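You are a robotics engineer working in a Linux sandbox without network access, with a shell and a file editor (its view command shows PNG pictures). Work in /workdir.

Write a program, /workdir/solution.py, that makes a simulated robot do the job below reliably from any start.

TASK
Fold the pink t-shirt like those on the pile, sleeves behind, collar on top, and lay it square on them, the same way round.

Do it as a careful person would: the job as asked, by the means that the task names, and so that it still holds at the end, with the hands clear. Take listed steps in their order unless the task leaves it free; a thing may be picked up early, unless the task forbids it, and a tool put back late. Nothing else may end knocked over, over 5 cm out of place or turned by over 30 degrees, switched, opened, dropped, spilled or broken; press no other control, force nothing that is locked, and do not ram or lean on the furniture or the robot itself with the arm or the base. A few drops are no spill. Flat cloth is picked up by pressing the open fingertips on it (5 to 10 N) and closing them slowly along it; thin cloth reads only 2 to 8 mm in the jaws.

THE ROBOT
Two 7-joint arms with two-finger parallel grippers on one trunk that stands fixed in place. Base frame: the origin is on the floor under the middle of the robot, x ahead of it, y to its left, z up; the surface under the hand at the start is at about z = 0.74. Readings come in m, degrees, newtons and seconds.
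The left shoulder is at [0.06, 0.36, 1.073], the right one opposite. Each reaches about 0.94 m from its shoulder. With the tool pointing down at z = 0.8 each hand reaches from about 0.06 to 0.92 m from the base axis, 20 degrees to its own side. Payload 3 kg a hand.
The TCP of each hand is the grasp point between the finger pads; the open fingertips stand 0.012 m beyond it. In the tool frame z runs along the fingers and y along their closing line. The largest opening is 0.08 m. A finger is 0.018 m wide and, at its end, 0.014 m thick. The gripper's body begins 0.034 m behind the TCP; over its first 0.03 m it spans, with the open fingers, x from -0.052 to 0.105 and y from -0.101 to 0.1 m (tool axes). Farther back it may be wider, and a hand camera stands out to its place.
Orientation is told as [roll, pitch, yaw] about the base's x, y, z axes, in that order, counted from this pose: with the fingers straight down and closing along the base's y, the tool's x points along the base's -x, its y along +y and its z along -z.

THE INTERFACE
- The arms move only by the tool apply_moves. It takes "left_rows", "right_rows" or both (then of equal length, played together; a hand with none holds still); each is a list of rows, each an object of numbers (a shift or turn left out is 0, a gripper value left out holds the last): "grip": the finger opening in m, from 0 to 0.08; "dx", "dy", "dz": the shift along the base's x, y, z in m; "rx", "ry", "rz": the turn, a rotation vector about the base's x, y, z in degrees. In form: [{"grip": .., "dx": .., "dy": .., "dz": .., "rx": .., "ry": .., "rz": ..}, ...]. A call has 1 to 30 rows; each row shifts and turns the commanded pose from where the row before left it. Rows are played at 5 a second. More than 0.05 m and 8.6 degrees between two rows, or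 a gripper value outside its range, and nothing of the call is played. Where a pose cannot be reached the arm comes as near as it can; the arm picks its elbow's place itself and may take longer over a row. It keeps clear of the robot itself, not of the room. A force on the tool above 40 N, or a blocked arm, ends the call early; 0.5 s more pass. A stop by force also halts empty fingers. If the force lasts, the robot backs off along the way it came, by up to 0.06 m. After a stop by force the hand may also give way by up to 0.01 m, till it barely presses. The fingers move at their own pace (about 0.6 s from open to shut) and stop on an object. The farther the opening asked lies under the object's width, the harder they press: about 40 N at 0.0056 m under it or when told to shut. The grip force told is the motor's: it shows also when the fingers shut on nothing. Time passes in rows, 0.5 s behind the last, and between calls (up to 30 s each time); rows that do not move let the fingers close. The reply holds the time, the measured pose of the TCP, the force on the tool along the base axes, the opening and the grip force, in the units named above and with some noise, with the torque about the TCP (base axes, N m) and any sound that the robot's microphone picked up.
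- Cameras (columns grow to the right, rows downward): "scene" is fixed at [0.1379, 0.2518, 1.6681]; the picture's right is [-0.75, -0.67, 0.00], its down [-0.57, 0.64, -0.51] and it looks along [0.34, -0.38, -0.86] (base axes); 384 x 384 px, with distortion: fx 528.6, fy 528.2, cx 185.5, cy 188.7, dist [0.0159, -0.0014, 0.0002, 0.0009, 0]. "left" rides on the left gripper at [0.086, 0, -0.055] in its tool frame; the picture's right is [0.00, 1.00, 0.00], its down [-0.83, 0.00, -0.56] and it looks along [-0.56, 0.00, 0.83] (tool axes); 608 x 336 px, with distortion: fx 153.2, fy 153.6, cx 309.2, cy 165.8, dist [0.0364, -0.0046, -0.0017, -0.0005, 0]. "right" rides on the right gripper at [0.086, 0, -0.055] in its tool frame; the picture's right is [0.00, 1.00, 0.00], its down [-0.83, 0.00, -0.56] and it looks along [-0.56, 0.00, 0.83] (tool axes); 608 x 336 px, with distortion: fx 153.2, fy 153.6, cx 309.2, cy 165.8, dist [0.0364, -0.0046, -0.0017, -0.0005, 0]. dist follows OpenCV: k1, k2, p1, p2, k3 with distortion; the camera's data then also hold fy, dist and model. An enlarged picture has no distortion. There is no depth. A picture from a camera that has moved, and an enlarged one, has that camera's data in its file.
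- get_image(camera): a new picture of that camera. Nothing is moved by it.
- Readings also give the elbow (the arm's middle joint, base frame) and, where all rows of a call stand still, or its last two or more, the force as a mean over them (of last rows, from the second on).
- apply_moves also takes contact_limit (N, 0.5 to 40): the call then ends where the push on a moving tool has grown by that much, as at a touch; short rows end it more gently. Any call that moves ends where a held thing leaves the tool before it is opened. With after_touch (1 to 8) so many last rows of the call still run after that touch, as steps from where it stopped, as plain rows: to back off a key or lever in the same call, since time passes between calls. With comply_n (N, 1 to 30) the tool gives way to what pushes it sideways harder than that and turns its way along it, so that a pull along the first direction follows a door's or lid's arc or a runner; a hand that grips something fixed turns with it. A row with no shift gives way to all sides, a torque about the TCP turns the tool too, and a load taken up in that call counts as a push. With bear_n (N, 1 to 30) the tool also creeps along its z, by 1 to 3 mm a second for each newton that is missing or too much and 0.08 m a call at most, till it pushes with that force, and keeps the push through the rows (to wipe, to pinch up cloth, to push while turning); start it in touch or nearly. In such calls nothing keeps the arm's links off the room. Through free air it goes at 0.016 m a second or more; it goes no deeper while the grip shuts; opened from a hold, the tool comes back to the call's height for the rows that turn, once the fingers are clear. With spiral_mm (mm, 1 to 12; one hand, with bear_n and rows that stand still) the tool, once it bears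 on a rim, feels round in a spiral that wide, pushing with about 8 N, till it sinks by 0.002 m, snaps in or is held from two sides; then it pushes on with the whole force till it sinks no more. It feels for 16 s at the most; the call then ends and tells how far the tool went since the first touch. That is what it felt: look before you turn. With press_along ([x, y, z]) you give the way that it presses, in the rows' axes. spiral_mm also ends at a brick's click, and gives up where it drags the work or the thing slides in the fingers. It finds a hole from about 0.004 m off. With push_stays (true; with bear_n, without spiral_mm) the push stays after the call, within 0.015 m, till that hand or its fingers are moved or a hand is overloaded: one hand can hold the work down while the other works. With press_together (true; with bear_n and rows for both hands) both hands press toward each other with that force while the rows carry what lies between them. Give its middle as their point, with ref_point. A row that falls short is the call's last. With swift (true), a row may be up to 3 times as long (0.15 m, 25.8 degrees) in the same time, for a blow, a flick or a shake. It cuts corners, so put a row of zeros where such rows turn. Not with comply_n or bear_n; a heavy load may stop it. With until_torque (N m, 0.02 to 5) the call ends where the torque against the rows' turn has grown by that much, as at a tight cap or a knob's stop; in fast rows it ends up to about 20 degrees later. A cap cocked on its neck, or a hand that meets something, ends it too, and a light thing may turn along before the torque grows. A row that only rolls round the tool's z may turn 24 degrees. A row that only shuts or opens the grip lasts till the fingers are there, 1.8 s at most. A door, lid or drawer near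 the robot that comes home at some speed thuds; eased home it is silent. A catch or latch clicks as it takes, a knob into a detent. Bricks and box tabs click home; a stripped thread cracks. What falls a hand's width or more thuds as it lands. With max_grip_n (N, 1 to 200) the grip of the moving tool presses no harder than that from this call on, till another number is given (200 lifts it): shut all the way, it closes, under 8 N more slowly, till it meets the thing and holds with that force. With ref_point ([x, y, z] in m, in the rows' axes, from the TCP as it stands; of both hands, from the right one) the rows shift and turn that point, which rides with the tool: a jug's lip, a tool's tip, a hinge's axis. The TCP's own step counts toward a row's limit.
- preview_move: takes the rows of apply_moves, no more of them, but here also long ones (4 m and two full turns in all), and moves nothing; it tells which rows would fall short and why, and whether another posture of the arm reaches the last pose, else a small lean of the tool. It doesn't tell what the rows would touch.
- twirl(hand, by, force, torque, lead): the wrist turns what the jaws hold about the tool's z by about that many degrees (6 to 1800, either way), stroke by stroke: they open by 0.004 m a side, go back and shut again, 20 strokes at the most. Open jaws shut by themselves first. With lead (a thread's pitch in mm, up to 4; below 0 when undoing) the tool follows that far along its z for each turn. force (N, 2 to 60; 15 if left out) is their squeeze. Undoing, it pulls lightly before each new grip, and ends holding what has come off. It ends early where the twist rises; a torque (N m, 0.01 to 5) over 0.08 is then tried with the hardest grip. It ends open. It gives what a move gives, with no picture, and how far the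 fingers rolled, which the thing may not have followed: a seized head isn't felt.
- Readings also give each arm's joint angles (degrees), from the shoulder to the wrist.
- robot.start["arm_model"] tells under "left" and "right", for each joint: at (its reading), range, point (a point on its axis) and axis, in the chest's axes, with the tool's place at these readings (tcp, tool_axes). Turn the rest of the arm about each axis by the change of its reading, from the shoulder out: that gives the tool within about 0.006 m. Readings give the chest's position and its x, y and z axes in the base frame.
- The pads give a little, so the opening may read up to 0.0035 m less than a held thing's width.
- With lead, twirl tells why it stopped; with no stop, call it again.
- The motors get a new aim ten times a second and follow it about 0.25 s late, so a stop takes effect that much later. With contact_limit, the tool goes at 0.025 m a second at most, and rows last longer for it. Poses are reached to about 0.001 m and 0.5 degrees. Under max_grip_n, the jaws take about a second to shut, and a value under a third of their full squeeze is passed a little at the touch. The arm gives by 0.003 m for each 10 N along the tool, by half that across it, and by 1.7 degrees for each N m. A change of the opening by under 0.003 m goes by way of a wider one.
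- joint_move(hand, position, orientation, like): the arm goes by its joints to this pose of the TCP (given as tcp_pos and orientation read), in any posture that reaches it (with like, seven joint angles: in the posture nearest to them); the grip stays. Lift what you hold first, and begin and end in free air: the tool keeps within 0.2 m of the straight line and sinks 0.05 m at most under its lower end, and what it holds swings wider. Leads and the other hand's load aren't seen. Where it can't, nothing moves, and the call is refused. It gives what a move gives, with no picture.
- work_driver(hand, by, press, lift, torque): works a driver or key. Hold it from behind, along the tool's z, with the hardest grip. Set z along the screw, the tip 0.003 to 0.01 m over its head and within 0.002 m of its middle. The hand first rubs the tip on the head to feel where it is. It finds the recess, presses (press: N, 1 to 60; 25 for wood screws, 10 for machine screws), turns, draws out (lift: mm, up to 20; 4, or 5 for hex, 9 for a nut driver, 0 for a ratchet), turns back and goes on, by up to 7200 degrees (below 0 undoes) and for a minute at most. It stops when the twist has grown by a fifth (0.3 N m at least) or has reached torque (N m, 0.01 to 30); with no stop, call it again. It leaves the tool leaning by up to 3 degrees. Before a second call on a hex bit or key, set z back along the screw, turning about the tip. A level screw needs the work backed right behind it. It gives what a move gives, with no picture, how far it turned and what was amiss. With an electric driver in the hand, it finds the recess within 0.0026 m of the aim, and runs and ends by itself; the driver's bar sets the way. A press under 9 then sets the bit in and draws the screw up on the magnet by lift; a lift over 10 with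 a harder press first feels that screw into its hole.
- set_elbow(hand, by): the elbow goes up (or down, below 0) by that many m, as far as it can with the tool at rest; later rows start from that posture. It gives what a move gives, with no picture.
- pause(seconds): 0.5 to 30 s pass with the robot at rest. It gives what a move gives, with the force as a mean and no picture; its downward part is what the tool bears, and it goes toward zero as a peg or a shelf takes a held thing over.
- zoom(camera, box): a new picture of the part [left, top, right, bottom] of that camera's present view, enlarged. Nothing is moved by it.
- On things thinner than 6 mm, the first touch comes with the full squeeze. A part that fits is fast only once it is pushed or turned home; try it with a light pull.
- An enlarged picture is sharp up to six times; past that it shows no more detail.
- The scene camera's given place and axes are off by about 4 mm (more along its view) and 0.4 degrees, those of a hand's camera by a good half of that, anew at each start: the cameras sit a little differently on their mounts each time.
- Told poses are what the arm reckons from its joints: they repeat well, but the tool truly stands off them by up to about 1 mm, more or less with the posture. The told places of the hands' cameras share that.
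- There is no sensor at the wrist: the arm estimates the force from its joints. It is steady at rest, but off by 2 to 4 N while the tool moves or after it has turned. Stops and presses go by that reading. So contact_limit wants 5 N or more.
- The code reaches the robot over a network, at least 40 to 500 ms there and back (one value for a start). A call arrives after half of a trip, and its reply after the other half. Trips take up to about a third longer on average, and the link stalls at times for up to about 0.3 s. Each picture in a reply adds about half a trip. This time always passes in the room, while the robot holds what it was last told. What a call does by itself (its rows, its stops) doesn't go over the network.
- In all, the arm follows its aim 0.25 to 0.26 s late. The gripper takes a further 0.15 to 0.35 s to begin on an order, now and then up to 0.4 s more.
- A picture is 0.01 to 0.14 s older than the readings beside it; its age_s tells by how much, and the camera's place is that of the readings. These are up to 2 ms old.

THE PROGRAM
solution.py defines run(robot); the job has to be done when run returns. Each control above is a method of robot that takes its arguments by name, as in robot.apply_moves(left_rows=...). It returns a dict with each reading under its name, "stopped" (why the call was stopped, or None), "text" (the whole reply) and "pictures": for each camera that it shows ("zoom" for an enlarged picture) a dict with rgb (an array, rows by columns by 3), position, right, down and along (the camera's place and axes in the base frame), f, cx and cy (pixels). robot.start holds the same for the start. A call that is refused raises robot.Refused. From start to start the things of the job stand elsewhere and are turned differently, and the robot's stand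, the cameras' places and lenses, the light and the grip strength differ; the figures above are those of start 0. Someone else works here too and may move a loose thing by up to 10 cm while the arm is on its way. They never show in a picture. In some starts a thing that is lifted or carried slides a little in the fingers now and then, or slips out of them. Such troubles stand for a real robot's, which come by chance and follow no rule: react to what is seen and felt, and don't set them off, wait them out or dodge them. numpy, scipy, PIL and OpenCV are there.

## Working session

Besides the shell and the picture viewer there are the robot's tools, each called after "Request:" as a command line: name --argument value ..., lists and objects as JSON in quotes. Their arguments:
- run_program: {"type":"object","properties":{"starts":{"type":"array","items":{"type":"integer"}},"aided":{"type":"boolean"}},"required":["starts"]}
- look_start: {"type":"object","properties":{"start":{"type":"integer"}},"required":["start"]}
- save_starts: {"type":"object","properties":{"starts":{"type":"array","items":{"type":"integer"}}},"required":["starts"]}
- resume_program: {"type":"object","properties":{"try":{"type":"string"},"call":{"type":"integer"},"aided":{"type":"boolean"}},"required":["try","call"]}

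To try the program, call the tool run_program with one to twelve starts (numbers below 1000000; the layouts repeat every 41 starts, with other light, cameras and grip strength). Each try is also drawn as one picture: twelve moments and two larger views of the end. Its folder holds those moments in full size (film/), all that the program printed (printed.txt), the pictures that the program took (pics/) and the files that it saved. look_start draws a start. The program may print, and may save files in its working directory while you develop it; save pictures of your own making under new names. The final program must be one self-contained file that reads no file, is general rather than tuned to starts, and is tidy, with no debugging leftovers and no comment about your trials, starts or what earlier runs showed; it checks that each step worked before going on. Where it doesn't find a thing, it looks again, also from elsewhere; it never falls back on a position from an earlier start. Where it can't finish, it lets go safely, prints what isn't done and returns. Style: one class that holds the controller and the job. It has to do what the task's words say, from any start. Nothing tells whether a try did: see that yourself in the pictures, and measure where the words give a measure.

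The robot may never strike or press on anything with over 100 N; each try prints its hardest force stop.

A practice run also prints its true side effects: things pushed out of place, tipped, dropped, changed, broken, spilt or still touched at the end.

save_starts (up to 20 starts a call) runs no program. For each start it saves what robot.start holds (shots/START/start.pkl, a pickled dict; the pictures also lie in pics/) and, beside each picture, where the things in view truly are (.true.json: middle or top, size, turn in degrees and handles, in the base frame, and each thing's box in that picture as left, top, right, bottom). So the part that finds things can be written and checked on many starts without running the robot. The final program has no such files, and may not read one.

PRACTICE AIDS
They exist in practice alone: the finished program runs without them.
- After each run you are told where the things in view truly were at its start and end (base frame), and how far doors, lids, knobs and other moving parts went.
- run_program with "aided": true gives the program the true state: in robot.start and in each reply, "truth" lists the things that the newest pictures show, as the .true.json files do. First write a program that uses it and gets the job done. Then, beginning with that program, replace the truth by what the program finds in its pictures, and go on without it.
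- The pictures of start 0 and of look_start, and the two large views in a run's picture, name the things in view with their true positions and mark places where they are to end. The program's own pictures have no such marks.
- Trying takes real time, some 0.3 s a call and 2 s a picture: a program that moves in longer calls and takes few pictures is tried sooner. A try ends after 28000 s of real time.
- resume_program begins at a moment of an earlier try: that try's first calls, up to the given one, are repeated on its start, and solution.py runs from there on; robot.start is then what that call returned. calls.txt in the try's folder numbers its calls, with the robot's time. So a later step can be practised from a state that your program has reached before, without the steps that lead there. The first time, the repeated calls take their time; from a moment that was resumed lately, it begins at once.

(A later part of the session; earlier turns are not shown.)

```bash
cd /workdir && wc -l src/core.py && sed -n 1,420p src/core.py
```

```text
1005 src/core.py
"""Spread a crumpled t-shirt, fold it and lay it on the pile of folded ones.

Places and directions in the table's plane are complex numbers, x + iy, in the base frame.
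"""
import re
from collections import namedtuple
from contextlib import suppress

import cv2
import numpy as np
from scipy import ndimage, optimize
from scipy.spatial.transform import Rotation

LEFT, RIGHT = HANDS = ("left", "right")
SIDE = {LEFT: 1, RIGHT: -1}
SHOULDER = {LEFT: 0.06 + 0.36j, RIGHT: 0.06 - 0.36j}
SHOULDER_Z = 1.073
ARM_LENGTH = 0.705                  # from the shoulder to the wrist, nearly stretched
# The right wrist seen from above, from the tool's axis: away from the shoulder + i to the left.
WRIST = np.array([0, -0.044, -0.088, -0.088 + 0.06j])

TABLE_Z = 0.74
TABLE_SIZE = 0.70 + 1.24j
TOUCH_Z = TABLE_Z + 0.0125          # TCP height with the fingertips on the bare table
CLOTH_Z = TABLE_Z + 0.004
PACKET_Z = TABLE_Z + 0.013
PILE_Z = TABLE_Z + 0.06
STACK_Z = PILE_Z + 0.022
PILE_HALF = 0.122 + 0.1075j         # half length and half width of a folded shirt
PILE_FLOWER = -0.009 + 0.006j       # its printed flower, seen from its middle
# The folded strip is narrower than the pile, as its ends spread on the way there; the hem has to stay hidden.
TOP_WIDTH, HEM_WIDTH = 0.192, 0.182
PACKET_FLOWER = 0.008               # how far the flower of the newly folded shirt lies ahead of its middle
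# Half of the shirt's top edge, from the collar's middle outward: up the shirt + i across it.
NECKLINE = np.array([0, 0.002 + 0.025j, 0.012 + 0.055j, 0.066j, -0.02 + 0.11j])
SLEEVE_TIP, HEM_CORNER = -0.116 + 0.26j, -0.455 + 0.166j
HALF_SHIRT = np.r_[NECKLINE, -0.045 + 0.165j, SLEEVE_TIP, -0.206 + 0.208j, -0.193 + 0.163j, HEM_CORNER]
# Where to press on the shirt to slide it, from its collar.
PRESSES = (np.array([-0.08, -0.17, -0.29, -0.39])[:, None] + [-0.055j, 0, 0.055j]).ravel()
# The last stations of laying a hanging shirt down: distance from the end, height, share of the slant, lean.
LAY_DOWN = [(0.1, 0.065, 0.4, 15), (0.04, 0.015, 0.1, 25), (0, 0, 0, 25)]
LAY_LOOSELY = [(0.1, 0.08, 0, 0)]

CELL = 0.002
GRID = np.arange(0.1, 1.2, CELL)[:, None] + 1j * np.arange(-0.8, 0.8, CELL)
CLEAR_VIEW = (114, 0, 504, 214)     # the part of a hand camera's picture above the fingers
WHOLE_VIEW = (0, 0, 608, 336)

# tilt points the way the fingers lean, and its length is the angle in radians.
Aim = namedtuple("Aim", "at z yaw tilt grip", defaults=(0j, None))
# Both hands, span apart; angle is the direction from the right hand to the left one.
# The left hand is higher by slant.
Bar = namedtuple("Bar", "at z angle span slant tilt", defaults=(0.0, 0j))
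Frame = namedtuple("Frame", "at axis")
Sight = namedtuple("Sight", "points outline flower")
# One side of the shirt lying free: its hem corner, its sleeve's tip, and the ways up it and out from it.
Flank = namedtuple("Flank", "hem sleeve up out")


class Setback(Exception):
    """A step did not work out."""


def heading(angle):
    return np.exp(1j * np.radians(angle))


def bearing(vector, around=0.0, period=360.0):
    """The direction in degrees, counted so that it lies nearest to `around`."""
    return (np.angle(vector, deg=True) - around + period / 2) % period - period / 2 + around


def unit(vector):
    return vector / np.maximum(abs(vector), 1e-9)


def least(*values):
    return np.min(np.broadcast_arrays(*values), axis=0)


class ShirtFolder:
    def __init__(self, robot):
        self.robot = robot
        self.state = robot.start
        self.table = None           # near right corner
        self.pile = None            # Frame; the axis points to the collar
        self.up = None              # the way from the hem to the collar, once folding has begun
        self.halved = False         # whether the strip has been folded in two
        self.lays = 0               # how often in a row the shirt was laid down by its side
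        self.slides = 0             # how often in a row it was slid
        self.stackings = 0          # how often it was laid on the pile
        self.setbacks = 0           # how many steps in a row went wrong
        self.twist = 0.0            # yaw of the hands against the line between them

    # ------------------------------------------------------------------ moving

    @staticmethod
    def rotation(yaw, tilt):
        return Rotation.from_rotvec([tilt.imag, -tilt.real, 0]) * Rotation.from_euler("z", yaw, degrees=True)

    @staticmethod
    def spare_reach(hand, at, z, tilt):
        """How much farther the arm could stretch in this pose."""
        flat, up = np.sin(abs(tilt)) * unit(tilt), -np.cos(abs(tilt))
        out, rise = at - 0.207 * flat - SHOULDER[hand], z - 0.207 * up - SHOULDER_Z
        along = (out * np.conj(flat)).real + rise * up
        across = np.sqrt(np.maximum(abs(out) ** 2 + rise ** 2 - along ** 2, 0))
        return ARM_LENGTH - np.hypot(along, across - 0.088)

    @staticmethod
    def wrist_bend(distance, z, lean):
        """The wrist's angle in degrees (0 is straight) for a TCP this far out; -90 if the elbow would jam."""
        wrist = distance + 1j * (z - SHOULDER_Z) + (0.207j - 0.088) * np.exp(1j * lean)
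        forearm = np.arccos(np.minimum((abs(wrist) ** 2 + 0.0476) / (0.7856 * abs(wrist)), 1))
        return np.where(abs(wrist) > 0.23, np.degrees(np.angle(wrist) - forearm - lean) + 78, -90)

    def within_reach(self, hand, aim):
        """The aim with its lean changed just enough to get there with the wrist still bent."""
        out = aim.at - SHOULDER[hand]
        changes = np.radians(np.arange(-90, 90, 0.5))
        tilts = aim.tilt + unit(out) * changes
        bend = self.wrist_bend(abs(out), aim.z, (tilts / unit(out)).real)
        fault = np.maximum(-bend, 0) + 1000 * np.maximum(-self.spare_reach(hand, aim.at, aim.z, tilts), 0)
        return aim._replace(tilt=tilts[np.argmin(fault + abs(changes))])

    def leaning(self, hand, at, z, yaw, tilt):
        """An Aim with as much of this tilt as the arm takes with its elbow upright and its wrist at ease."""
        out = at - SHOULDER[hand]
        leans = (tilt / unit(out)).real - np.radians(np.arange(60))
        at_ease = self.wrist_bend(abs(out), z, leans) > 10
        return Aim(at, z, yaw, leans[np.argmax(at_ease)] * unit(out))

    def pose(self, hand):
        x, y, z = self.state[hand + "_tcp_pos"]
        turn = Rotation.from_euler("xyz", self.state[hand + "_orientation"], degrees=True)
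        fingers = turn.apply([0, 0, -1])
        tilt = unit(complex(*fingers[:2])) * np.arccos(min(-fingers[2], 1))
        ahead = (self.rotation(0, tilt).inv() * turn).apply([1, 0, 0])
        return Aim(complex(x, y), z, bearing(complex(*ahead[:2]), -80 * SIDE[hand]), tilt)

    def steps(self, hand, start, goal, count):
        """Shifts and turns that lead from one aim to the next in so many rows."""
        aims = [start] + [
            self.within_reach(hand, Aim(*(a + (b - a) * k / count for a, b in zip(start[:4], goal[:4]))))
            for k in range(1, count + 1)]
        turns = [self.rotation(aim.yaw, aim.tilt) for aim in aims]
        return np.hstack([np.diff([[aim.at.real, aim.at.imag, aim.z] for aim in aims], axis=0),
                          [(b * a.inv()).as_rotvec(degrees=True) for a, b in zip(turns, turns[1:])]])

    @staticmethod
    def wrist_gap(left, right):
        """The room between the two wrists when they stand over these places."""
        return least(*(abs(left + one * unit(left - SHOULDER[LEFT]) - right - other * unit(right - SHOULDER[RIGHT]))
                       for one in WRIST.conj() for other in WRIST)) - 0.128

    def apart(self, way, gap):
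        """The aims within reach, and splayed just enough to keep this gap between the wrists."""
        if len(way) == 1:
            return {hand: self.within_reach(hand, aim) for hand, aim in way.items()}
        inward, choices = unit(way[RIGHT].at - way[LEFT].at), []
        for splay in np.radians(np.arange(0, 15)):
            aims = {hand: self.within_reach(hand, way[hand]._replace(tilt=way[hand].tilt + side * splay * inward))
                    for hand, side in SIDE.items()}
            wrists = [aim.at - 0.207 * np.sin(abs(aim.tilt)) * unit(aim.tilt) for aim in aims.values()]
            choices.append((self.wrist_gap(*wrists), aims))
            if choices[-1][0] > gap:
                break
        return max(choices, key=lambda choice: choice[0])[1]

    def rows(self, start, goal, speed):
        """The rows from the start's aims to the goal's, each a dict from hand to row."""
        count = 1
        while True:
            steps = {hand: self.steps(hand, start[hand], goal[hand], count) for hand in goal}
            sizes = np.linalg.norm(np.vstack(list(steps.values())).reshape(-1, 2, 3), axis=2)
            excess = (sizes / [speed / 5, 8.5]).max()
            if excess <= 1:
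                break
            if count > 200:
                raise Setback("a pose is out of reach")
            count = int(np.ceil(count * excess))
        grips = {hand: {} if aim.grip is None else {"grip": aim.grip} for hand, aim in goal.items()}
        return [{hand: dict(zip(("dx", "dy", "dz", "rx", "ry", "rz"), steps[hand][k].tolist()), **grips[hand])
                 for hand in goal} for k in range(count)]

    def play(self, rows, **options):
        """Run the rows. Returns the index of the one that fell short, if any did."""
        for first in range(0, len(rows), 30):
            self.state = self.robot.apply_moves(
                **{hand + "_rows": [row[hand] for row in rows[first:first + 30]] for hand in rows[0]}, **options)
            stopped = self.state["stopped"]
            if stopped and "contact_limit" in options and "force" in stopped:
                break
            if stopped:
                raise Setback(stopped)
            short = re.search(r"out of reach\D*(\d+)", self.state["text"])
            if short:
                return first + int(short[1]) - 1
        return None

    def move(self, *ways, speed=0.245, **options):
        """Go through the ways, each a dict from hand to Aim. Where an arm falls short, go on with less lean."""
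        hands, lean = [hand for hand in HANDS if any(hand in way for way in ways)], 1.0
        while ways:
            last, rows, ends = {hand: self.pose(hand) for hand in hands}, [], []
            for way in ways:
                goal = self.apart(last | {hand: aim._replace(tilt=lean * aim.tilt) for hand, aim in way.items()},
                                  0.028 - 0.016 * lean)
                rows += self.rows(last, goal, speed)
                ends.append(len(rows))
                last = goal
            short = self.play(rows, **options)
            if short is None:
                return
            ways = ways[np.searchsorted(ends, short, "right"):]
            if all(abs(aim.at - self.pose(hand).at) + abs(aim.z - self.pose(hand).z) < 0.008
                   for hand, aim in ways[0].items()):
                ways = ways[1:]
            elif lean > 0:
                lean -= 0.5
            else:
                raise Setback("a pose was out of reach")

    def nudge(self, hands, *rows, **options):
        self.play([dict.fromkeys(hands, row) for row in rows], **options)

    def unwind(self):
        """Bring an arm whose elbow or wrist has wandered off back to its upright posture."""
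        for hand in HANDS:
            aim = self.pose(hand)
            out = unit(aim.at - SHOULDER[hand])
            elbow = (complex(*self.state[hand + "_elbow"][:2]) - SHOULDER[hand]) / out
            joints = self.state[hand + "_joint angles"]
            if abs(elbow.imag) > 0.08 or abs(joints[2]) > 45 or abs(joints[4]) > 70:
                swing = -SIDE[hand] * bearing(out)
                self.state = self.robot.joint_move(
                    hand=hand, position=self.state[hand + "_tcp_pos"], orientation=self.state[hand + "_orientation"],
                    like=[swing, 10, 0, 90, 0, 90, SIDE[hand] * aim.yaw + swing])

    def bar(self):
        left, right = self.pose(LEFT), self.pose(RIGHT)
        return Bar((left.at + right.at) / 2, (left.z + right.z) / 2, bearing(left.at - right.at, 90),
                   abs(left.at - right.at), left.z - right.z)

    def on_bar(self, bar):
        return {hand: self.leaning(hand, bar.at + side * bar.span / 2 * heading(bar.angle),
                                   bar.z + side * bar.slant / 2, bar.angle - 90 - 90 * side + self.twist, bar.tilt)
                for hand, side in SIDE.items()}

    def carry(self, *bars, **options):
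        """Move both hands as one through the bars."""
        ways, last = [], self.bar()
        for bar in bars:
            count = int(abs(bar.angle - last.angle) / 25) + 1
            ways += [self.on_bar(Bar(*(a + (b - a) * k / count for a, b in zip(last, bar))))
                     for k in range(1, count + 1)]
            last = bar
        self.move(*ways, **options)

    # ------------------------------------------------------------------ seeing

    @staticmethod
    def sample(picture, places, z):
        """Red, green and blue at these places of a level plane; NaN outside the picture."""
        rays = np.stack([places.real, places.imag, np.full(places.shape, z)], -1) - picture["position"]
        depth = np.maximum(rays @ picture["along"], 0.01)
        column, row = ((rays @ picture[axis] / depth * picture["f"] + picture[middle]).astype("f4")
                       for axis, middle in (("right", "cx"), ("down", "cy")))
        colours = cv2.remap(picture["rgb"].astype("f4") + 1, column, row, cv2.INTER_LINEAR,
                            borderValue=(np.nan,) * 3)
        return np.moveaxis(colours, -1, 0)

    @staticmethod
    def cells(places):
        """The places as (column, row) of GRID."""
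        offset = (np.asarray(places) - GRID[0, 0]) / CELL
        return np.stack([offset.imag, offset.real], -1).round().astype("i4")

    @staticmethod
    def flowers(red, green, blue):
        """Where the yellow hearts of printed flowers are."""
        yellow = (blue < 0.66 * green) & (green > 0.7 * red) & (red > 0.95 * green)
        labels, count = ndimage.label(ndimage.binary_opening(yellow))
        sizes = np.bincount(labels.ravel()) * CELL ** 2
        return [GRID[labels == k].mean() for k in range(1, count + 1) if 1e-4 < sizes[k] < 1.2e-3]

    def photograph(self, hand, box=CLEAR_VIEW):
        return self.robot.zoom(camera=hand, box=list(box))["pictures"]["zoom"]

    def find_table(self, pictures):
        """The near right corner of the table-sized rectangle that holds the most blue."""
        votes = np.zeros(GRID.shape)
        for picture in pictures:
            red, green, blue = self.sample(picture, GRID, TABLE_Z)
            tint = (green + blue) / (2 * red)
            usual = np.nanpercentile(tint[abs(GRID - 0.62) < 0.28], 75)
            votes += (tint > 0.93 * usual).astype(float) - ((tint < 0.91 * usual) & (tint > 0.62 * usual))
        size = self.cells(GRID[0, 0] + TABLE_SIZE)
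        score = cv2.matchTemplate(votes.astype("f4"), np.ones(size[::-1], "f4"), cv2.TM_CCORR)
        return GRID[np.unravel_index(np.argmax(score), score.shape)]

    def match_folded(self, picture, flower):
        """How well a folded shirt fits round this flower, and its Frame."""
        steps = np.arange(-0.14, 0.141, 0.004)
        local = (steps[:, None] + 1j * steps).ravel()
        pattern = ((abs(local.real) > 0.114) | (abs(local.imag) > 0.1)) * 0.5
        from_flower = local - PILE_FLOWER
        pattern[(abs(from_flower.real + 0.066) < 0.007) & (abs(from_flower.imag) < 0.05)] = 1.5
        used = abs(from_flower) > 0.045
        axes = heading(np.arange(0, 360.0))
        red, green, _ = self.sample(picture, flower + axes[:, None] * from_flower[used], PILE_Z)
        paleness = np.nan_to_num(np.clip(green / red, 0.55, 0.8), nan=0.68)
        pattern = pattern[used] - pattern[used].mean()
        score = paleness @ pattern / (paleness.std(axis=1) * pattern.std() * pattern.size + 1e-9)
        axis = axes[np.argmax(score)]
        return score.max(), Frame(flower - PILE_FLOWER * axis, axis)

    def find_pile(self, picture):
        """The Frame of the pile's top shirt."""
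        flowers = self.flowers(*self.sample(picture, GRID, PILE_Z))
        matches = [self.match_folded(picture, flower) for flower in flowers
                   if self.pile is None or abs(flower - self.pile.at) < 0.14]
        score, frame = max(matches, key=lambda match: match[0], default=(0, None))
        return frame if score > 0.55 else None

    def find_stacked(self, picture):
        """The Frame of the shirt laid on the pile, from its flower and the lettering below that."""
        sight = self.find_shirt(picture, STACK_Z)
        if sight is None or sight.flower is None:
            return None
        ring = sight.points[abs(abs(sight.points - sight.flower) - 0.066) < 0.014]
        red, green, _ = self.sample(picture, ring[None], STACK_Z)[:, 0]
        letters = np.clip(np.nan_to_num(green / red - np.nanmedian(green / red)) - 0.1, 0, 0.1)
        axis = unit((letters * (sight.flower - ring)).sum())
        return Frame(sight.flower - PACKET_FLOWER * axis, axis)

    def find_shirt(self, picture, z=CLOTH_Z):
        """The Sight of the largest pink thing at this height; below its top, the pile is left out."""
        red, green, blue = self.sample(picture, GRID, z)
        pink = ((red > 1.3 * green + 4) & (blue > 0.9 * green) & (red > blue)).astype("u1")
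        if z < PILE_Z:
            corners = self.pile.at + self.pile.axis * self.rectangle(PILE_HALF + 0.01 + 0.01j)
            eye, eye_z = complex(*picture["position"][:2]), picture["position"][2]
            shadow = np.r_[corners, eye + (corners - eye) * (eye_z - z) / (eye_z - PILE_Z)]
            cv2.fillConvexPoly(pink, cv2.convexHull(self.cells(shadow)), 0)
        pink = cv2.morphologyEx(pink, cv2.MORPH_CLOSE, np.ones((3, 3)))
        pink = cv2.morphologyEx(pink, cv2.MORPH_OPEN, np.ones((3, 3)))
        contours = cv2.findContours(pink, cv2.RETR_EXTERNAL, cv2.CHAIN_APPROX_NONE)[0]
        contour = max(contours, key=cv2.contourArea, default=None)
        if contour is None or cv2.contourArea(contour) * CELL ** 2 < 0.012:
            return None
        mask = cv2.fillPoly(np.zeros_like(pink), [contour], 1) > 0
        flowers = [at for at in self.flowers(red, green, blue) if mask[tuple(self.cells(at)[::-1])]]
        ring = ndimage.uniform_filter1d(GRID[contour[:, 0, 1], contour[:, 0, 0]], 3, mode="wrap")
        if (np.conj(ring) * np.roll(ring, -1)).imag.sum() < 0:
            ring = ring[::-1]
        run = np.cumsum(abs(ring - np.roll(ring, 1)))
        outline = np.interp(np.arange(run[0], run[-1], CELL), run, ring)
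        return Sight(GRID[mask], outline, flowers[0] if flowers else None)

    @staticmethod
    def fit_line(points):
        """The Frame of the line through the points, from first to last, and how far they stray from it."""
        middle = points.mean()
        axis = heading(bearing(((points - middle) ** 2).sum(), 2 * bearing(points[-1] - points[0])) / 2)
        return Frame(middle, axis), ((points - middle) / axis).imag.std()

    def find_flanks(self, sight, straight):
        """Every square corner from which an edge, straight for so many cells, leads to a sleeve; the best first."""
        found = []
        for sense in (1, -1):
            ring = sight.outline[::sense]
            bend = sense * bearing((np.roll(ring, -18) - ring) / (ring - np.roll(ring, 18)))
            for index in np.flatnonzero((bend > 50) & (bend == ndimage.maximum_filter1d(bend, 31, mode="wrap"))):
                path = np.resize(np.roll(ring, -index), max(len(ring), 300))
                side, side_stray = self.fit_line(path[10:straight])
                hem, hem_stray = self.fit_line(path[::-1][10:180 - straight])
                out = -1j * sense * side.axis
                along, across = ((path[:300] - path[0]) / side.axis).real, ((path[:300] - side.at) / out).real
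                tip = 130 + np.argmax((across + 0.3 * along)[130:])
                misfit = np.array([side_stray / 0.007, hem_stray / 0.007,
                                   (sense * bearing(hem.axis / side.axis) - 88) / 32,
                                   (across[tip] - 0.095) / 0.07, (along[tip] - 0.34) / 0.07,
                                   (np.roll(bend, -index)[tip % len(ring)] - 90) / 50,
                                   across[straight:tip].min() / 0.03, across[straight] / 0.025])
                if abs(misfit).max() < 1:
                    found.append(((misfit ** 2).sum(), Flank(path[0], path[tip], side.axis, out)))
        return [flank for _, flank in sorted(found, key=lambda entry: entry[0])]

    def match_shirt(self, sight):
        """The best match among the flat shirt and those with one side folded in.

        Returns how well it overlaps, the sides that are still out (1 is left) and the collar's rough Frame.
        """
        whole, axes = np.r_[HALF_SHIRT, HALF_SHIRT[::-1].conj()], heading(np.arange(0, 360, 1.5))
        half = np.interp(whole.real, [HEM_CORNER.real, 0], [HEM_WIDTH, TOP_WIDTH]) / 2 + 0.004
        folded = whole.real + 1j * np.clip(whole.imag, -half, half)
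        middle, anchor, matches = sight.points.mean(), GRID.mean() + 0.2, []
        for sides in ((1, -1), (1,), (-1,)):
            shape = np.where(np.isin(np.sign(whole.imag), sides), whole, folded)
            mask = cv2.fillPoly(np.zeros(GRID.shape, "u1"), [self.cells(anchor + shape)], 1)
            centre = GRID[mask > 0].mean()
            cells = self.cells(centre + (sight.points[::11] - middle) / axes[:, None]).astype("f4")
            shared = cv2.remap(mask, cells, None, cv2.INTER_NEAREST).mean(axis=1) * len(sight.points)
            axis = axes[np.argmax(shared)]
            matches.append((shared.max() / (len(sight.points) + mask.sum() - shared.max()), sides,
                            Frame(middle + (anchor - centre) * axis, axis)))
        return max(matches, key=lambda match: match[0])

    @staticmethod
    def find_collar(sight, rough):
        """The middle of the stretch of outline near this Frame that is most like the collar, and its misfit."""
        edge = np.r_[NECKLINE[:0:-1].conj(), NECKLINE]
        run = np.r_[0, np.cumsum(abs(np.diff(edge)))]
        model = np.interp(np.arange(0.02, run[-1] - 0.02, CELL), run, edge)
        ring = sight.outline
        stretches = ring[(np.arange(len(ring))[:, None] + np.arange(len(model))) % len(ring)]
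        middles, centred = stretches.mean(axis=1, keepdims=True), model - model.mean()
        axes = unit((stretches - middles) @ centred.conj())[:, None]
        errors = (stretches - middles) / axes - centred
```

```bash
cd /workdir && sed -n 420,760p src/core.py
```

```text
        errors = (stretches - middles) / axes - centred
        misfit = np.sqrt((abs(errors) ** 2).mean(axis=1) + 4 * (abs(errors[:, 8:] - errors[:, :-8]) ** 2).mean(axis=1))
        places = (middles - model.mean() * axes)[:, 0]
        misfit += (abs(places - rough.at) > 0.045) | (abs(bearing(axes[:, 0] / rough.axis)) > 18)
        return places[np.argmin(misfit)], misfit.min()

    @staticmethod
    def rectangle(half):
        return np.array([half, -half.conjugate(), -half, half.conjugate()])

    def viewpoint(self, y):
        """A pose from which a hand's camera sees the table's whole depth around this y."""
        near = 0.3 if self.table is None else self.table.real
        pitch = np.interp(near, [0.22, 0.42], [19, 4])
        return Aim(0.57 + 1j * y, 1.27, 0.0, -np.radians(pitch) + 0j, 0.08)

    def survey(self, z=CLOTH_Z):
        """Look down with both empty hands, note where the pile is and return the shirt's Sight, if any."""
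        for shift in (0, -0.12, 0.12):
            over_pile = np.clip(-0.3 if self.pile is None else self.pile.at.imag, -0.42, -0.28)
            self.move({LEFT: self.viewpoint(0.17 + shift), RIGHT: self.viewpoint(over_pile + shift)})
            self.unwind()
            pictures = [self.photograph(hand) for hand in HANDS]
            if self.table is None:
                self.table = self.find_table(pictures)
            # After a setback, what lies on top of the pile may be the shirt itself.
            if self.pile is None or not self.setbacks:
                self.pile = self.find_pile(pictures[1]) or self.pile or self.find_pile(pictures[0])
            sight = self.pile and (self.find_shirt(pictures[0], z) or self.find_shirt(pictures[1], z))
            if sight:
                return sight
        if self.pile is None:
            raise Setback("the pile is not to be seen")
        return None

    # ------------------------------------------------------------------ room to work

    def off_pile(self, places):
        local = (places - self.pile.at) / self.pile.axis
        along, across = abs(local.real) - PILE_HALF.real, abs(local.imag) - PILE_HALF.imag
        return np.hypot(np.maximum(along, 0), np.maximum(across, 0)) + np.minimum(np.maximum(along, across), 0)

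    def off_walls(self, places):
        gap = self.table + TABLE_SIZE - places
        return np.minimum(gap.real, gap.imag)

    def cloth_room(self, places):
        """How far cloth at these places stays from the pile and the table's edges."""
        inside = places - self.table
        return least(inside.real, inside.imag, self.off_walls(places) - 0.03, self.off_pile(places) - 0.03)

    def hand_room(self, hand, at, z, yaw):
        """How far the gripper stays from the walls, the pile and the robot's own body."""
        bulk = 0.17j + (0.13 if z < TABLE_Z + 0.42 else 0.08)      # high up, only the fingers point at the far wall
        room = least(abs(at - SHOULDER[hand]) - 0.345, at.real - 0.27, self.off_walls(at + bulk))
        if z < PILE_Z + 0.04:
            for corner in (0.04 + 0.102j, 0.04 - 0.102j, -0.04 + 0.102j, -0.04 - 0.102j, 0.052,
                           -0.105 + 0.05j, -0.105 - 0.05j, -0.105):
                room = np.minimum(room, 3 * (self.off_pile(at + corner * heading(yaw)) - 0.015))
        return room

    def free_room(self, hand, at, z, yaw):
        """The room for a pose in which the hand may lean outward, the more the higher it is."""
        lean = np.radians(np.interp(z - TABLE_Z, [0.02, 0.1, 0.3], [15, 40, 60]))
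        spare = self.spare_reach(hand, at, z, lean * unit(at - SHOULDER[hand]))
        return np.minimum(self.hand_room(hand, at, z, yaw), spare)

    def pinch_room(self, hand, at, yaw):
        """The room for a pinch, and the lean it takes; both fingertips have to stay level."""
        leans = np.radians([0, -8, 8, -16, 16, -24]).reshape(-1, *[1] * np.ndim(at * yaw))
        spare = self.spare_reach(hand, at, TOUCH_Z, leans * heading(yaw))
        lean = leans.ravel()[np.argmax(np.minimum(spare, 0), axis=0)]
        room = least(self.hand_room(hand, at, TOUCH_Z, yaw), spare.max(axis=0), (at - self.table).real - 0.008)
        return room, lean * heading(yaw)

    def arms_room(self, left, right):
        """Positive where each hand keeps clear of the other wrist and forearm, and neither reaches across."""
        span, splay = abs(left - right), 0.016 * unit(left - right)
        room = (np.interp(span, [0.15, 0.3], [32, 68]) - abs(bearing(left - right, 95) - 95)) * 0.002
        for hand, own, other in ((LEFT, left, right), (RIGHT, right, left)):
            local = (other - own) / unit(own - SHOULDER[hand])
            room = np.minimum(room, abs(local - np.minimum(local.real, 0)) - 0.08)
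        return least(room, span - 0.135, self.wrist_gap(left + splay, right - splay))

    def pair_room(self, left, right, closing=None):
        """The room for pinching two places at once, closing across their line unless told otherwise."""
        angle = bearing(left - right, 90)
        if closing is not None:
            angle = bearing(1j * closing, angle, 180)
        return least(self.pinch_room(LEFT, left, angle - 180)[0],
                     self.pinch_room(RIGHT, right, angle)[0], self.arms_room(left, right))

    def carry_room(self, left, right, z):
        """The room for holding the shirt at two places."""
        angle = bearing(left - right, 90)
        return least(self.free_room(LEFT, left, z, angle - 180), self.free_room(RIGHT, right, z, angle),
                     self.arms_room(left, right))

    def either_room(self, one, other, closing=None):
        return np.maximum(self.pair_room(one, other, closing), self.pair_room(other, one, closing))

    # ------------------------------------------------------------------ handling cloth

    def touching(self, hand, at, yaw, floor=0.0):
        """The Aim with both fingertips on the table, or on something `floor` higher."""
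        tilt = self.pinch_room(hand, at, yaw)[1]
        return Aim(at, TOUCH_Z + floor + 0.0008 + 0.007 * abs(tilt), yaw, tilt)

    def set_down_fingers(self, places, yaws, opening, floor=0.0):
        """Bring the open fingertips down on the cloth. True if they met it above the table."""
        aims = {hand: self.touching(hand, at, yaws[hand], floor)._replace(grip=opening) for hand, at in places.items()}
        above = [{hand: aim._replace(z=aim.z + height) for hand, aim in aims.items()} for height in (0.11, 0.03, 0.02)]
        self.move(*above)
        self.move(aims, contact_limit=7)
        return bool(self.state["stopped"])

    def pinch(self, places, yaws, opening=0.04, floor=0.0):
        self.slides = 0
        if self.set_down_fingers(places, yaws, opening, floor) or self.setbacks:
            self.nudge(places, {}, {}, {}, {"grip": 0.0}, bear_n=6)
        else:
            self.nudge(places, {"grip": 0.0})
        # With one hand holding on, a second try of the other would pull the cloth askew.
        if not any(self.holds(hand) for hand in places):
            self.nudge(places, {"dz": 0.015}, {"grip": opening + 0.01}, {"dz": -0.013})
            self.nudge(places, {}, {}, {}, {"grip": 0.0}, bear_n=7)
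        self.check_hold(places)

    def holds(self, hand):
        return 0.0006 < self.state[hand + "_opening"] < 0.03 and self.state[hand + "_grip_force"] > 3

    def check_hold(self, hands=HANDS):
        if not all(self.holds(hand) for hand in hands):
            raise Setback("the fingers hold no cloth")

    def pinch_pair(self, one, other, closing=None, opening=0.04):
        """Pinch two places, each with the hand that suits it. True if the left hand has the first."""
        in_order = self.pair_room(one, other, closing) >= self.pair_room(other, one, closing)
        left, right = (one, other) if in_order else (other, one)
        angle = bearing(left - right, 90)
        yaw = angle if closing is None else bearing(1j * closing, angle, 180)
        self.twist = yaw - angle
        self.pinch({LEFT: left, RIGHT: right}, {LEFT: yaw - 180, RIGHT: yaw}, opening)
        return in_order

    def let_go(self, away, opening=0.016):
        """Open a little, slip off the cloth in this direction and rise."""
        self.nudge(HANDS, {"grip": opening})
        off = {hand: self.pose(hand) for hand in HANDS}
        off = {hand: aim._replace(at=aim.at + 0.026 * away, z=aim.z + 0.007) for hand, aim in off.items()}
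        self.move(off, {hand: aim._replace(z=aim.z + 0.083, grip=0.035) for hand, aim in off.items()}, speed=0.11)

    @staticmethod
    def grasp_place(sight, corner, radius=0.028):
        """A place just inside the outline, next to this corner."""
        tip = sight.outline[np.argmin(abs(sight.outline - corner))]
        return sight.points[abs(sight.points - tip) < radius].mean()

    # ------------------------------------------------------------------ spreading the shirt

    def middle(self):
        """A place over the free part of the table that both hands reach with ease."""
        return complex(np.clip(self.table.real + 0.17, 0.5, 0.6), max(self.pile.at.imag + 0.38, 0.1))

    def draw_out(self, sight):
        """Hang the shirt from one tip, trail it on the table and take its lowest tip as well."""
        tips = sight.outline[::3]
        outward = unit(tips - np.array([sight.points[abs(sight.points - tip) < 0.05].mean() for tip in tips]))
        places, yaws = tips - 0.014 * outward, bearing(1j * outward, -70, 180)
        room = self.pinch_room(LEFT, places, yaws)[0]
        best = np.argmax(abs(tips - sight.points.mean()) - 10 * (room < 0))
        if room[best] < 0:
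            raise Setback("the shirt is out of reach")
        self.pinch({LEFT: places[best]}, {LEFT: yaws[best]})
        middle = self.middle()
        end = complex(middle.real, min(middle.imag + 0.27, (self.table + TABLE_SIZE).imag - 0.175))
        self.move({LEFT: self.pose(LEFT)._replace(z=TABLE_Z + 0.25)}, {LEFT: Aim(middle, TABLE_Z + 0.66, -90)})
        self.move({LEFT: Aim(end - 0.34j, TABLE_Z + 0.58, -90)}, {LEFT: Aim(end, TABLE_Z + 0.24, -90)}, speed=0.2)
        self.check_hold([LEFT])
        trail = self.find_shirt(self.photograph(RIGHT))
        if trail is None or trail.outline.imag.min() > end.imag - 0.2:
            raise Setback("the shirt did not fall open")
        behind = trail.outline[trail.outline.imag < end.imag]
        tip = behind[np.argmax(abs(behind - end))]
        place = self.grasp_place(trail, tip)
        yaws = bearing(place - tip, 90, 180) + np.array([0, -30, 30, -60, 60, -90])
        fits = self.pinch_room(RIGHT, place, yaws)[0] > 0
        if not fits.any():
            raise Setback("the shirt's lowest tip is out of reach")
        self.pinch({RIGHT: place}, {RIGHT: yaws[np.argmax(fits)]})
        self.twist = 0.0

    def lift_taut(self, depth, longest, slant=0.0, feel=True):
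        """Raise the held shirt till it hangs free and draw the hands apart till its edge is taut."""
        start = self.bar()
        span = np.sqrt(start.span ** 2 + start.slant ** 2 - slant ** 2) - 0.005
        at = self.middle() + 1j * min(self.off_walls(self.middle() + 0.5j * longest) - 0.175, 0)
        bar = Bar(at, TABLE_Z + depth + 0.08, np.clip(start.angle, 50, 110), span, slant)
        self.nudge(HANDS, {"dz": 0.03}, {"dz": 0.045})
        if feel:
            self.carry(bar)
            self.check_hold()
            self.carry(bar._replace(span=max(longest, span + 0.01)), contact_limit=5)
            self.note("taut", span, self.bar().span)
            longest = self.bar().span - 0.03
        bar = bar._replace(span=longest)
        self.carry(bar)
        self.check_hold()
        return bar

    def plan_lay(self, bar, shape, pairs, side, finish):
        """Where to lay the hanging shirt down: the hands' last Bar, the way they drag it and how far.

        shape and pairs (to be pinched next) are told along that bar and back from it.
        """
        depth = shape.imag.max()
        x, y, angle = (part.ravel() for part in np.meshgrid(
            np.arange(0.28, 0.92, 0.01), np.arange(-0.15, 0.5, 0.02), np.arange(30, 161, 5)))
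        at, along = x + 1j * y, heading(angle)
        drag = side * 1j * along

        def laid(point):
            return at + point.real * along - point.imag * drag

        def hands(back, height):
            return self.carry_room(*(laid(side * bar.span / 2 + 1j * back) for side in (1, -1)), TOUCH_Z + 0.013 + height)

        strokes = depth + np.arange(-0.08, 0.141, 0.02)
        starts = np.array([np.minimum(hands(back, depth), self.off_pile(laid(1j * back)) - 0.15) for back in strokes])
        stroke = strokes[np.maximum(np.cumprod(starts > 0, axis=0).sum(axis=0) - 1, 0)]
        room = least(starts[0], hands(depth / 2, depth / 2), hands(finish[-1][0] - 0.025, finish[-1][1]),
                     *(hands(*station[:2]) for station in finish))
        cloth = least(*(self.cloth_room(laid(point) - 0.01) for point in shape))
        score = 8 * np.minimum(room, 0) + np.minimum(room, 0.01) + 3 * np.minimum(cloth, 0.015) + 0.5 * stroke
        for one, other in pairs:
            score += 0.6 * np.minimum(self.either_room(laid(one), laid(other)), 0.02)
        score -= 0.05 * abs(laid(shape.mean()) - self.middle()) + 6e-4 * abs(angle - 88)
        best = np.argmax(score)
        self.note("lay", at[best], angle[best], side, "room", room[best], "cloth", cloth[best], "stroke", stroke[best])
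        return bar._replace(at=at[best], z=TOUCH_Z + 0.013, angle=angle[best]), drag[best], stroke[best]

    def lay(self, bar, shape, pairs, side, finish):
        """Lower the hanging shirt on a slope so that it trails out flat, and let go."""
        end, drag, stroke = self.plan_lay(bar, shape, pairs, side, finish)
        depth, outward = shape.imag.max(), 40 * (side > 0)
        slope = [(stroke, depth + 0.02, 1, outward), (stroke - 0.015, depth - 0.03, 1, outward)] + finish
        self.carry(*(end._replace(at=end.at - back * drag, z=end.z + height, slant=share * bar.slant,
                                  tilt=-drag * np.radians(lean)) for back, height, share, lean in slope), speed=0.2)
        self.check_hold()
        self.let_go(drag)

    def open_out(self, sight):
        """Take the shirt by two far ends and lay it down, which leaves it doubled over at most once."""
        self.up, self.halved, self.lays = None, False, 0
        self.draw_out(sight)
        bar = self.lift_taut(0.37, 0.58)
        shape = np.array([-bar.span / 2, bar.span / 2, 0.25 + 0.25j, -0.1 + 0.33j, 0.1 + 0.33j, -0.25 + 0.2j])
        self.lay(bar, shape, [(0.26 + 0.22j, -0.1 + 0.27j)], -1, LAY_LOOSELY)

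    def lay_by_side(self, sight, flanks):
        """Hang the shirt from a hem corner and the sleeve above it, and lay it out toward the robot."""
        # Laid by its near side, the shirt keeps the same face up; laid by the far one, it turns over.
        wanted = -1 if sight.flower is None else 1
        flank = max(flanks, key=lambda flank: wanted * flank.out.real > 0)
        hem, sleeve = self.grasp_place(sight, flank.hem), self.grasp_place(sight, flank.sleeve)
        inner = flank.hem + np.array([0.05, 0.12, 0.26, 0.33]) * flank.up - 0.05 * flank.out
        if self.make_room(sight, np.r_[inner, inner - 0.09 * flank.out],
                          lambda moved: self.either_room(moved(hem), moved(sleeve))):
            return
        self.lays += 1
        collar = -1 if self.pinch_pair(hem, sleeve) else 1
        bar = self.lift_taut(0.46, 0.342, collar * (0.05 if self.lays == 1 else 0.02), False)
        shape = collar * np.array([-0.18, 0.18, 0.27, 0.24, 0.06, -0.26]) + 1j * np.array([0, 0, 0.21, 0.32, 0.47, 0.32])
        self.lay(bar, shape, [shape[:2], shape[-2:] - 0.03j], 1, LAY_DOWN)

    # ------------------------------------------------------------------ folding

    def plan_slide(self, sight, presses, need, turn_cost):
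        """Where to press on the shirt, and how to shift and turn it about its middle to give need(move) room."""
        middle = sight.points.mean()
        x, y, turn = (part.ravel() for part in np.meshgrid(
            np.arange(-0.2, 0.201, 0.0125), np.arange(-0.32, 0.321, 0.02), np.arange(-195, 196, 7.5)))
        shift = x + 1j * y

        def moved(place, share=1.0, pick=slice(None)):
            return middle + share * shift[pick] + (place - middle) * heading(share * turn[pick])

        rim = cv2.approxPolyDP(cv2.convexHull(self.cells(sight.outline)), 4, True)[:, 0]
        rim = GRID[rim[:, 1], rim[:, 0]]
        cloth = least(0.01, *(self.cloth_room(moved(place, share)) + 0.02 * (share < 1)
                              for place in rim for share in (0.33, 0.67, 1)))
        room = np.minimum(need(moved), 0.025)
        gain = 3 * room + 3 * np.minimum(room, 0) + 2 * cloth - 0.1 * abs(shift) - turn_cost * abs(turn)
        goal = np.argmax(gain)
        # A slide that makes no room yet counts by how near it comes to the best one.
        gain = np.where(room >= min(room[goal], 0.003) - 0.005, gain,
                        gain[goal] - 0.12 + 2 * cloth - 0.3 * abs(shift - shift[goal]) - 1e-3 * abs(turn - turn[goal]))
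        spread = 0.6 * abs(presses - presses[0]).max()
        presses = [place for place in presses if (abs(sight.points - place) < 0.025).sum() * CELL ** 2 > 0.0017]
        pairs = [(left, right) for left in presses for right in presses
                 if abs(left - right) > spread and self.pair_room(left, right) >= 0]
        for picks in np.array_split(np.argsort(-gain), 40) if pairs else []:
            scores = np.array([
                gain[picks] + 0.2 * abs(left - right) + ((left + right - 2 * middle) * shift[picks].conj()).real / 2
                - 100 * (least(*(self.pair_room(moved(left, share, picks), moved(right, share, picks))
                                 for share in (0.33, 0.67, 1))) < 0) for left, right in pairs])
            pair, pick = np.unravel_index(np.argmax(scores), scores.shape)
            if scores[pair, pick] > -50:
                self.note("slide", shift[picks[pick]], turn[picks[pick]], room[picks[pick]], cloth[picks[pick]], "span", abs(np.subtract(*pairs[pair])), "goal", shift[goal], turn[goal], room[goal])
                return dict(zip(HANDS, pairs[pair])), shift[picks[pick]], turn[picks[pick]]
        # Where two hands find no room, the left one draws the shirt straight along.
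        ahead = middle + 0.05 * unit(shift)
        free = least(*(self.pinch_room(LEFT, ahead + share * shift, -90)[0] for share in (0, 1))) > 0
        picks = np.flatnonzero(free & (turn == 0) & (abs(shift) > 0.03))
        if not len(picks):
            raise Setback("the shirt lies where the hands cannot slide it")
        pick = picks[np.argmax(gain[picks])]
        self.note("slide1", shift[pick], room[pick], cloth[pick], "goal", shift[goal], turn[goal], room[goal])
        return {LEFT: ahead[pick]}, shift[pick], 0.0

    def make_room(self, sight, presses, need, turn_cost=1e-3):
        """Slide the shirt under the fingertips if need(move) finds no room where it lies. True if it was slid."""
        room = need(lambda place: place)
        if room > 0.012 * self.setbacks - 0.008 - 0.004 * self.slides:
            return False
        if self.slides > 3:
            raise Setback("the shirt does not slide as it should")
        self.note("need", room)
        places, shift, turn = self.plan_slide(sight, presses, need, turn_cost)
        if abs(shift) < 0.015 and turn == 0 and room > -0.03:
            return False
        self.slides += 1
        angle, middle = bearing(places[LEFT] - places[RIGHT], 90) if RIGHT in places else 90, sight.points.mean()
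        self.set_down_fingers(places, {LEFT: angle - 180, RIGHT: angle}, 0.045)
        self.nudge(places, {}, {}, {}, bear_n=5)
        down = {hand: self.pose(hand) for hand in places}
        self.move(*({hand: self.touching(hand, middle + share * shift + (aim.at - middle) * heading(share * turn),
                                         aim.yaw + share * turn)._replace(z=aim.z) for hand, aim in down.items()}
                    for share in np.linspace(0, 1, 3 + int(abs(turn) / 15))[1:]), speed=0.12, bear_n=5)
        self.nudge(places, {"dz": 0.03}, {"dz": 0.045})
        self.up = self.up and self.up * heading(turn)
```

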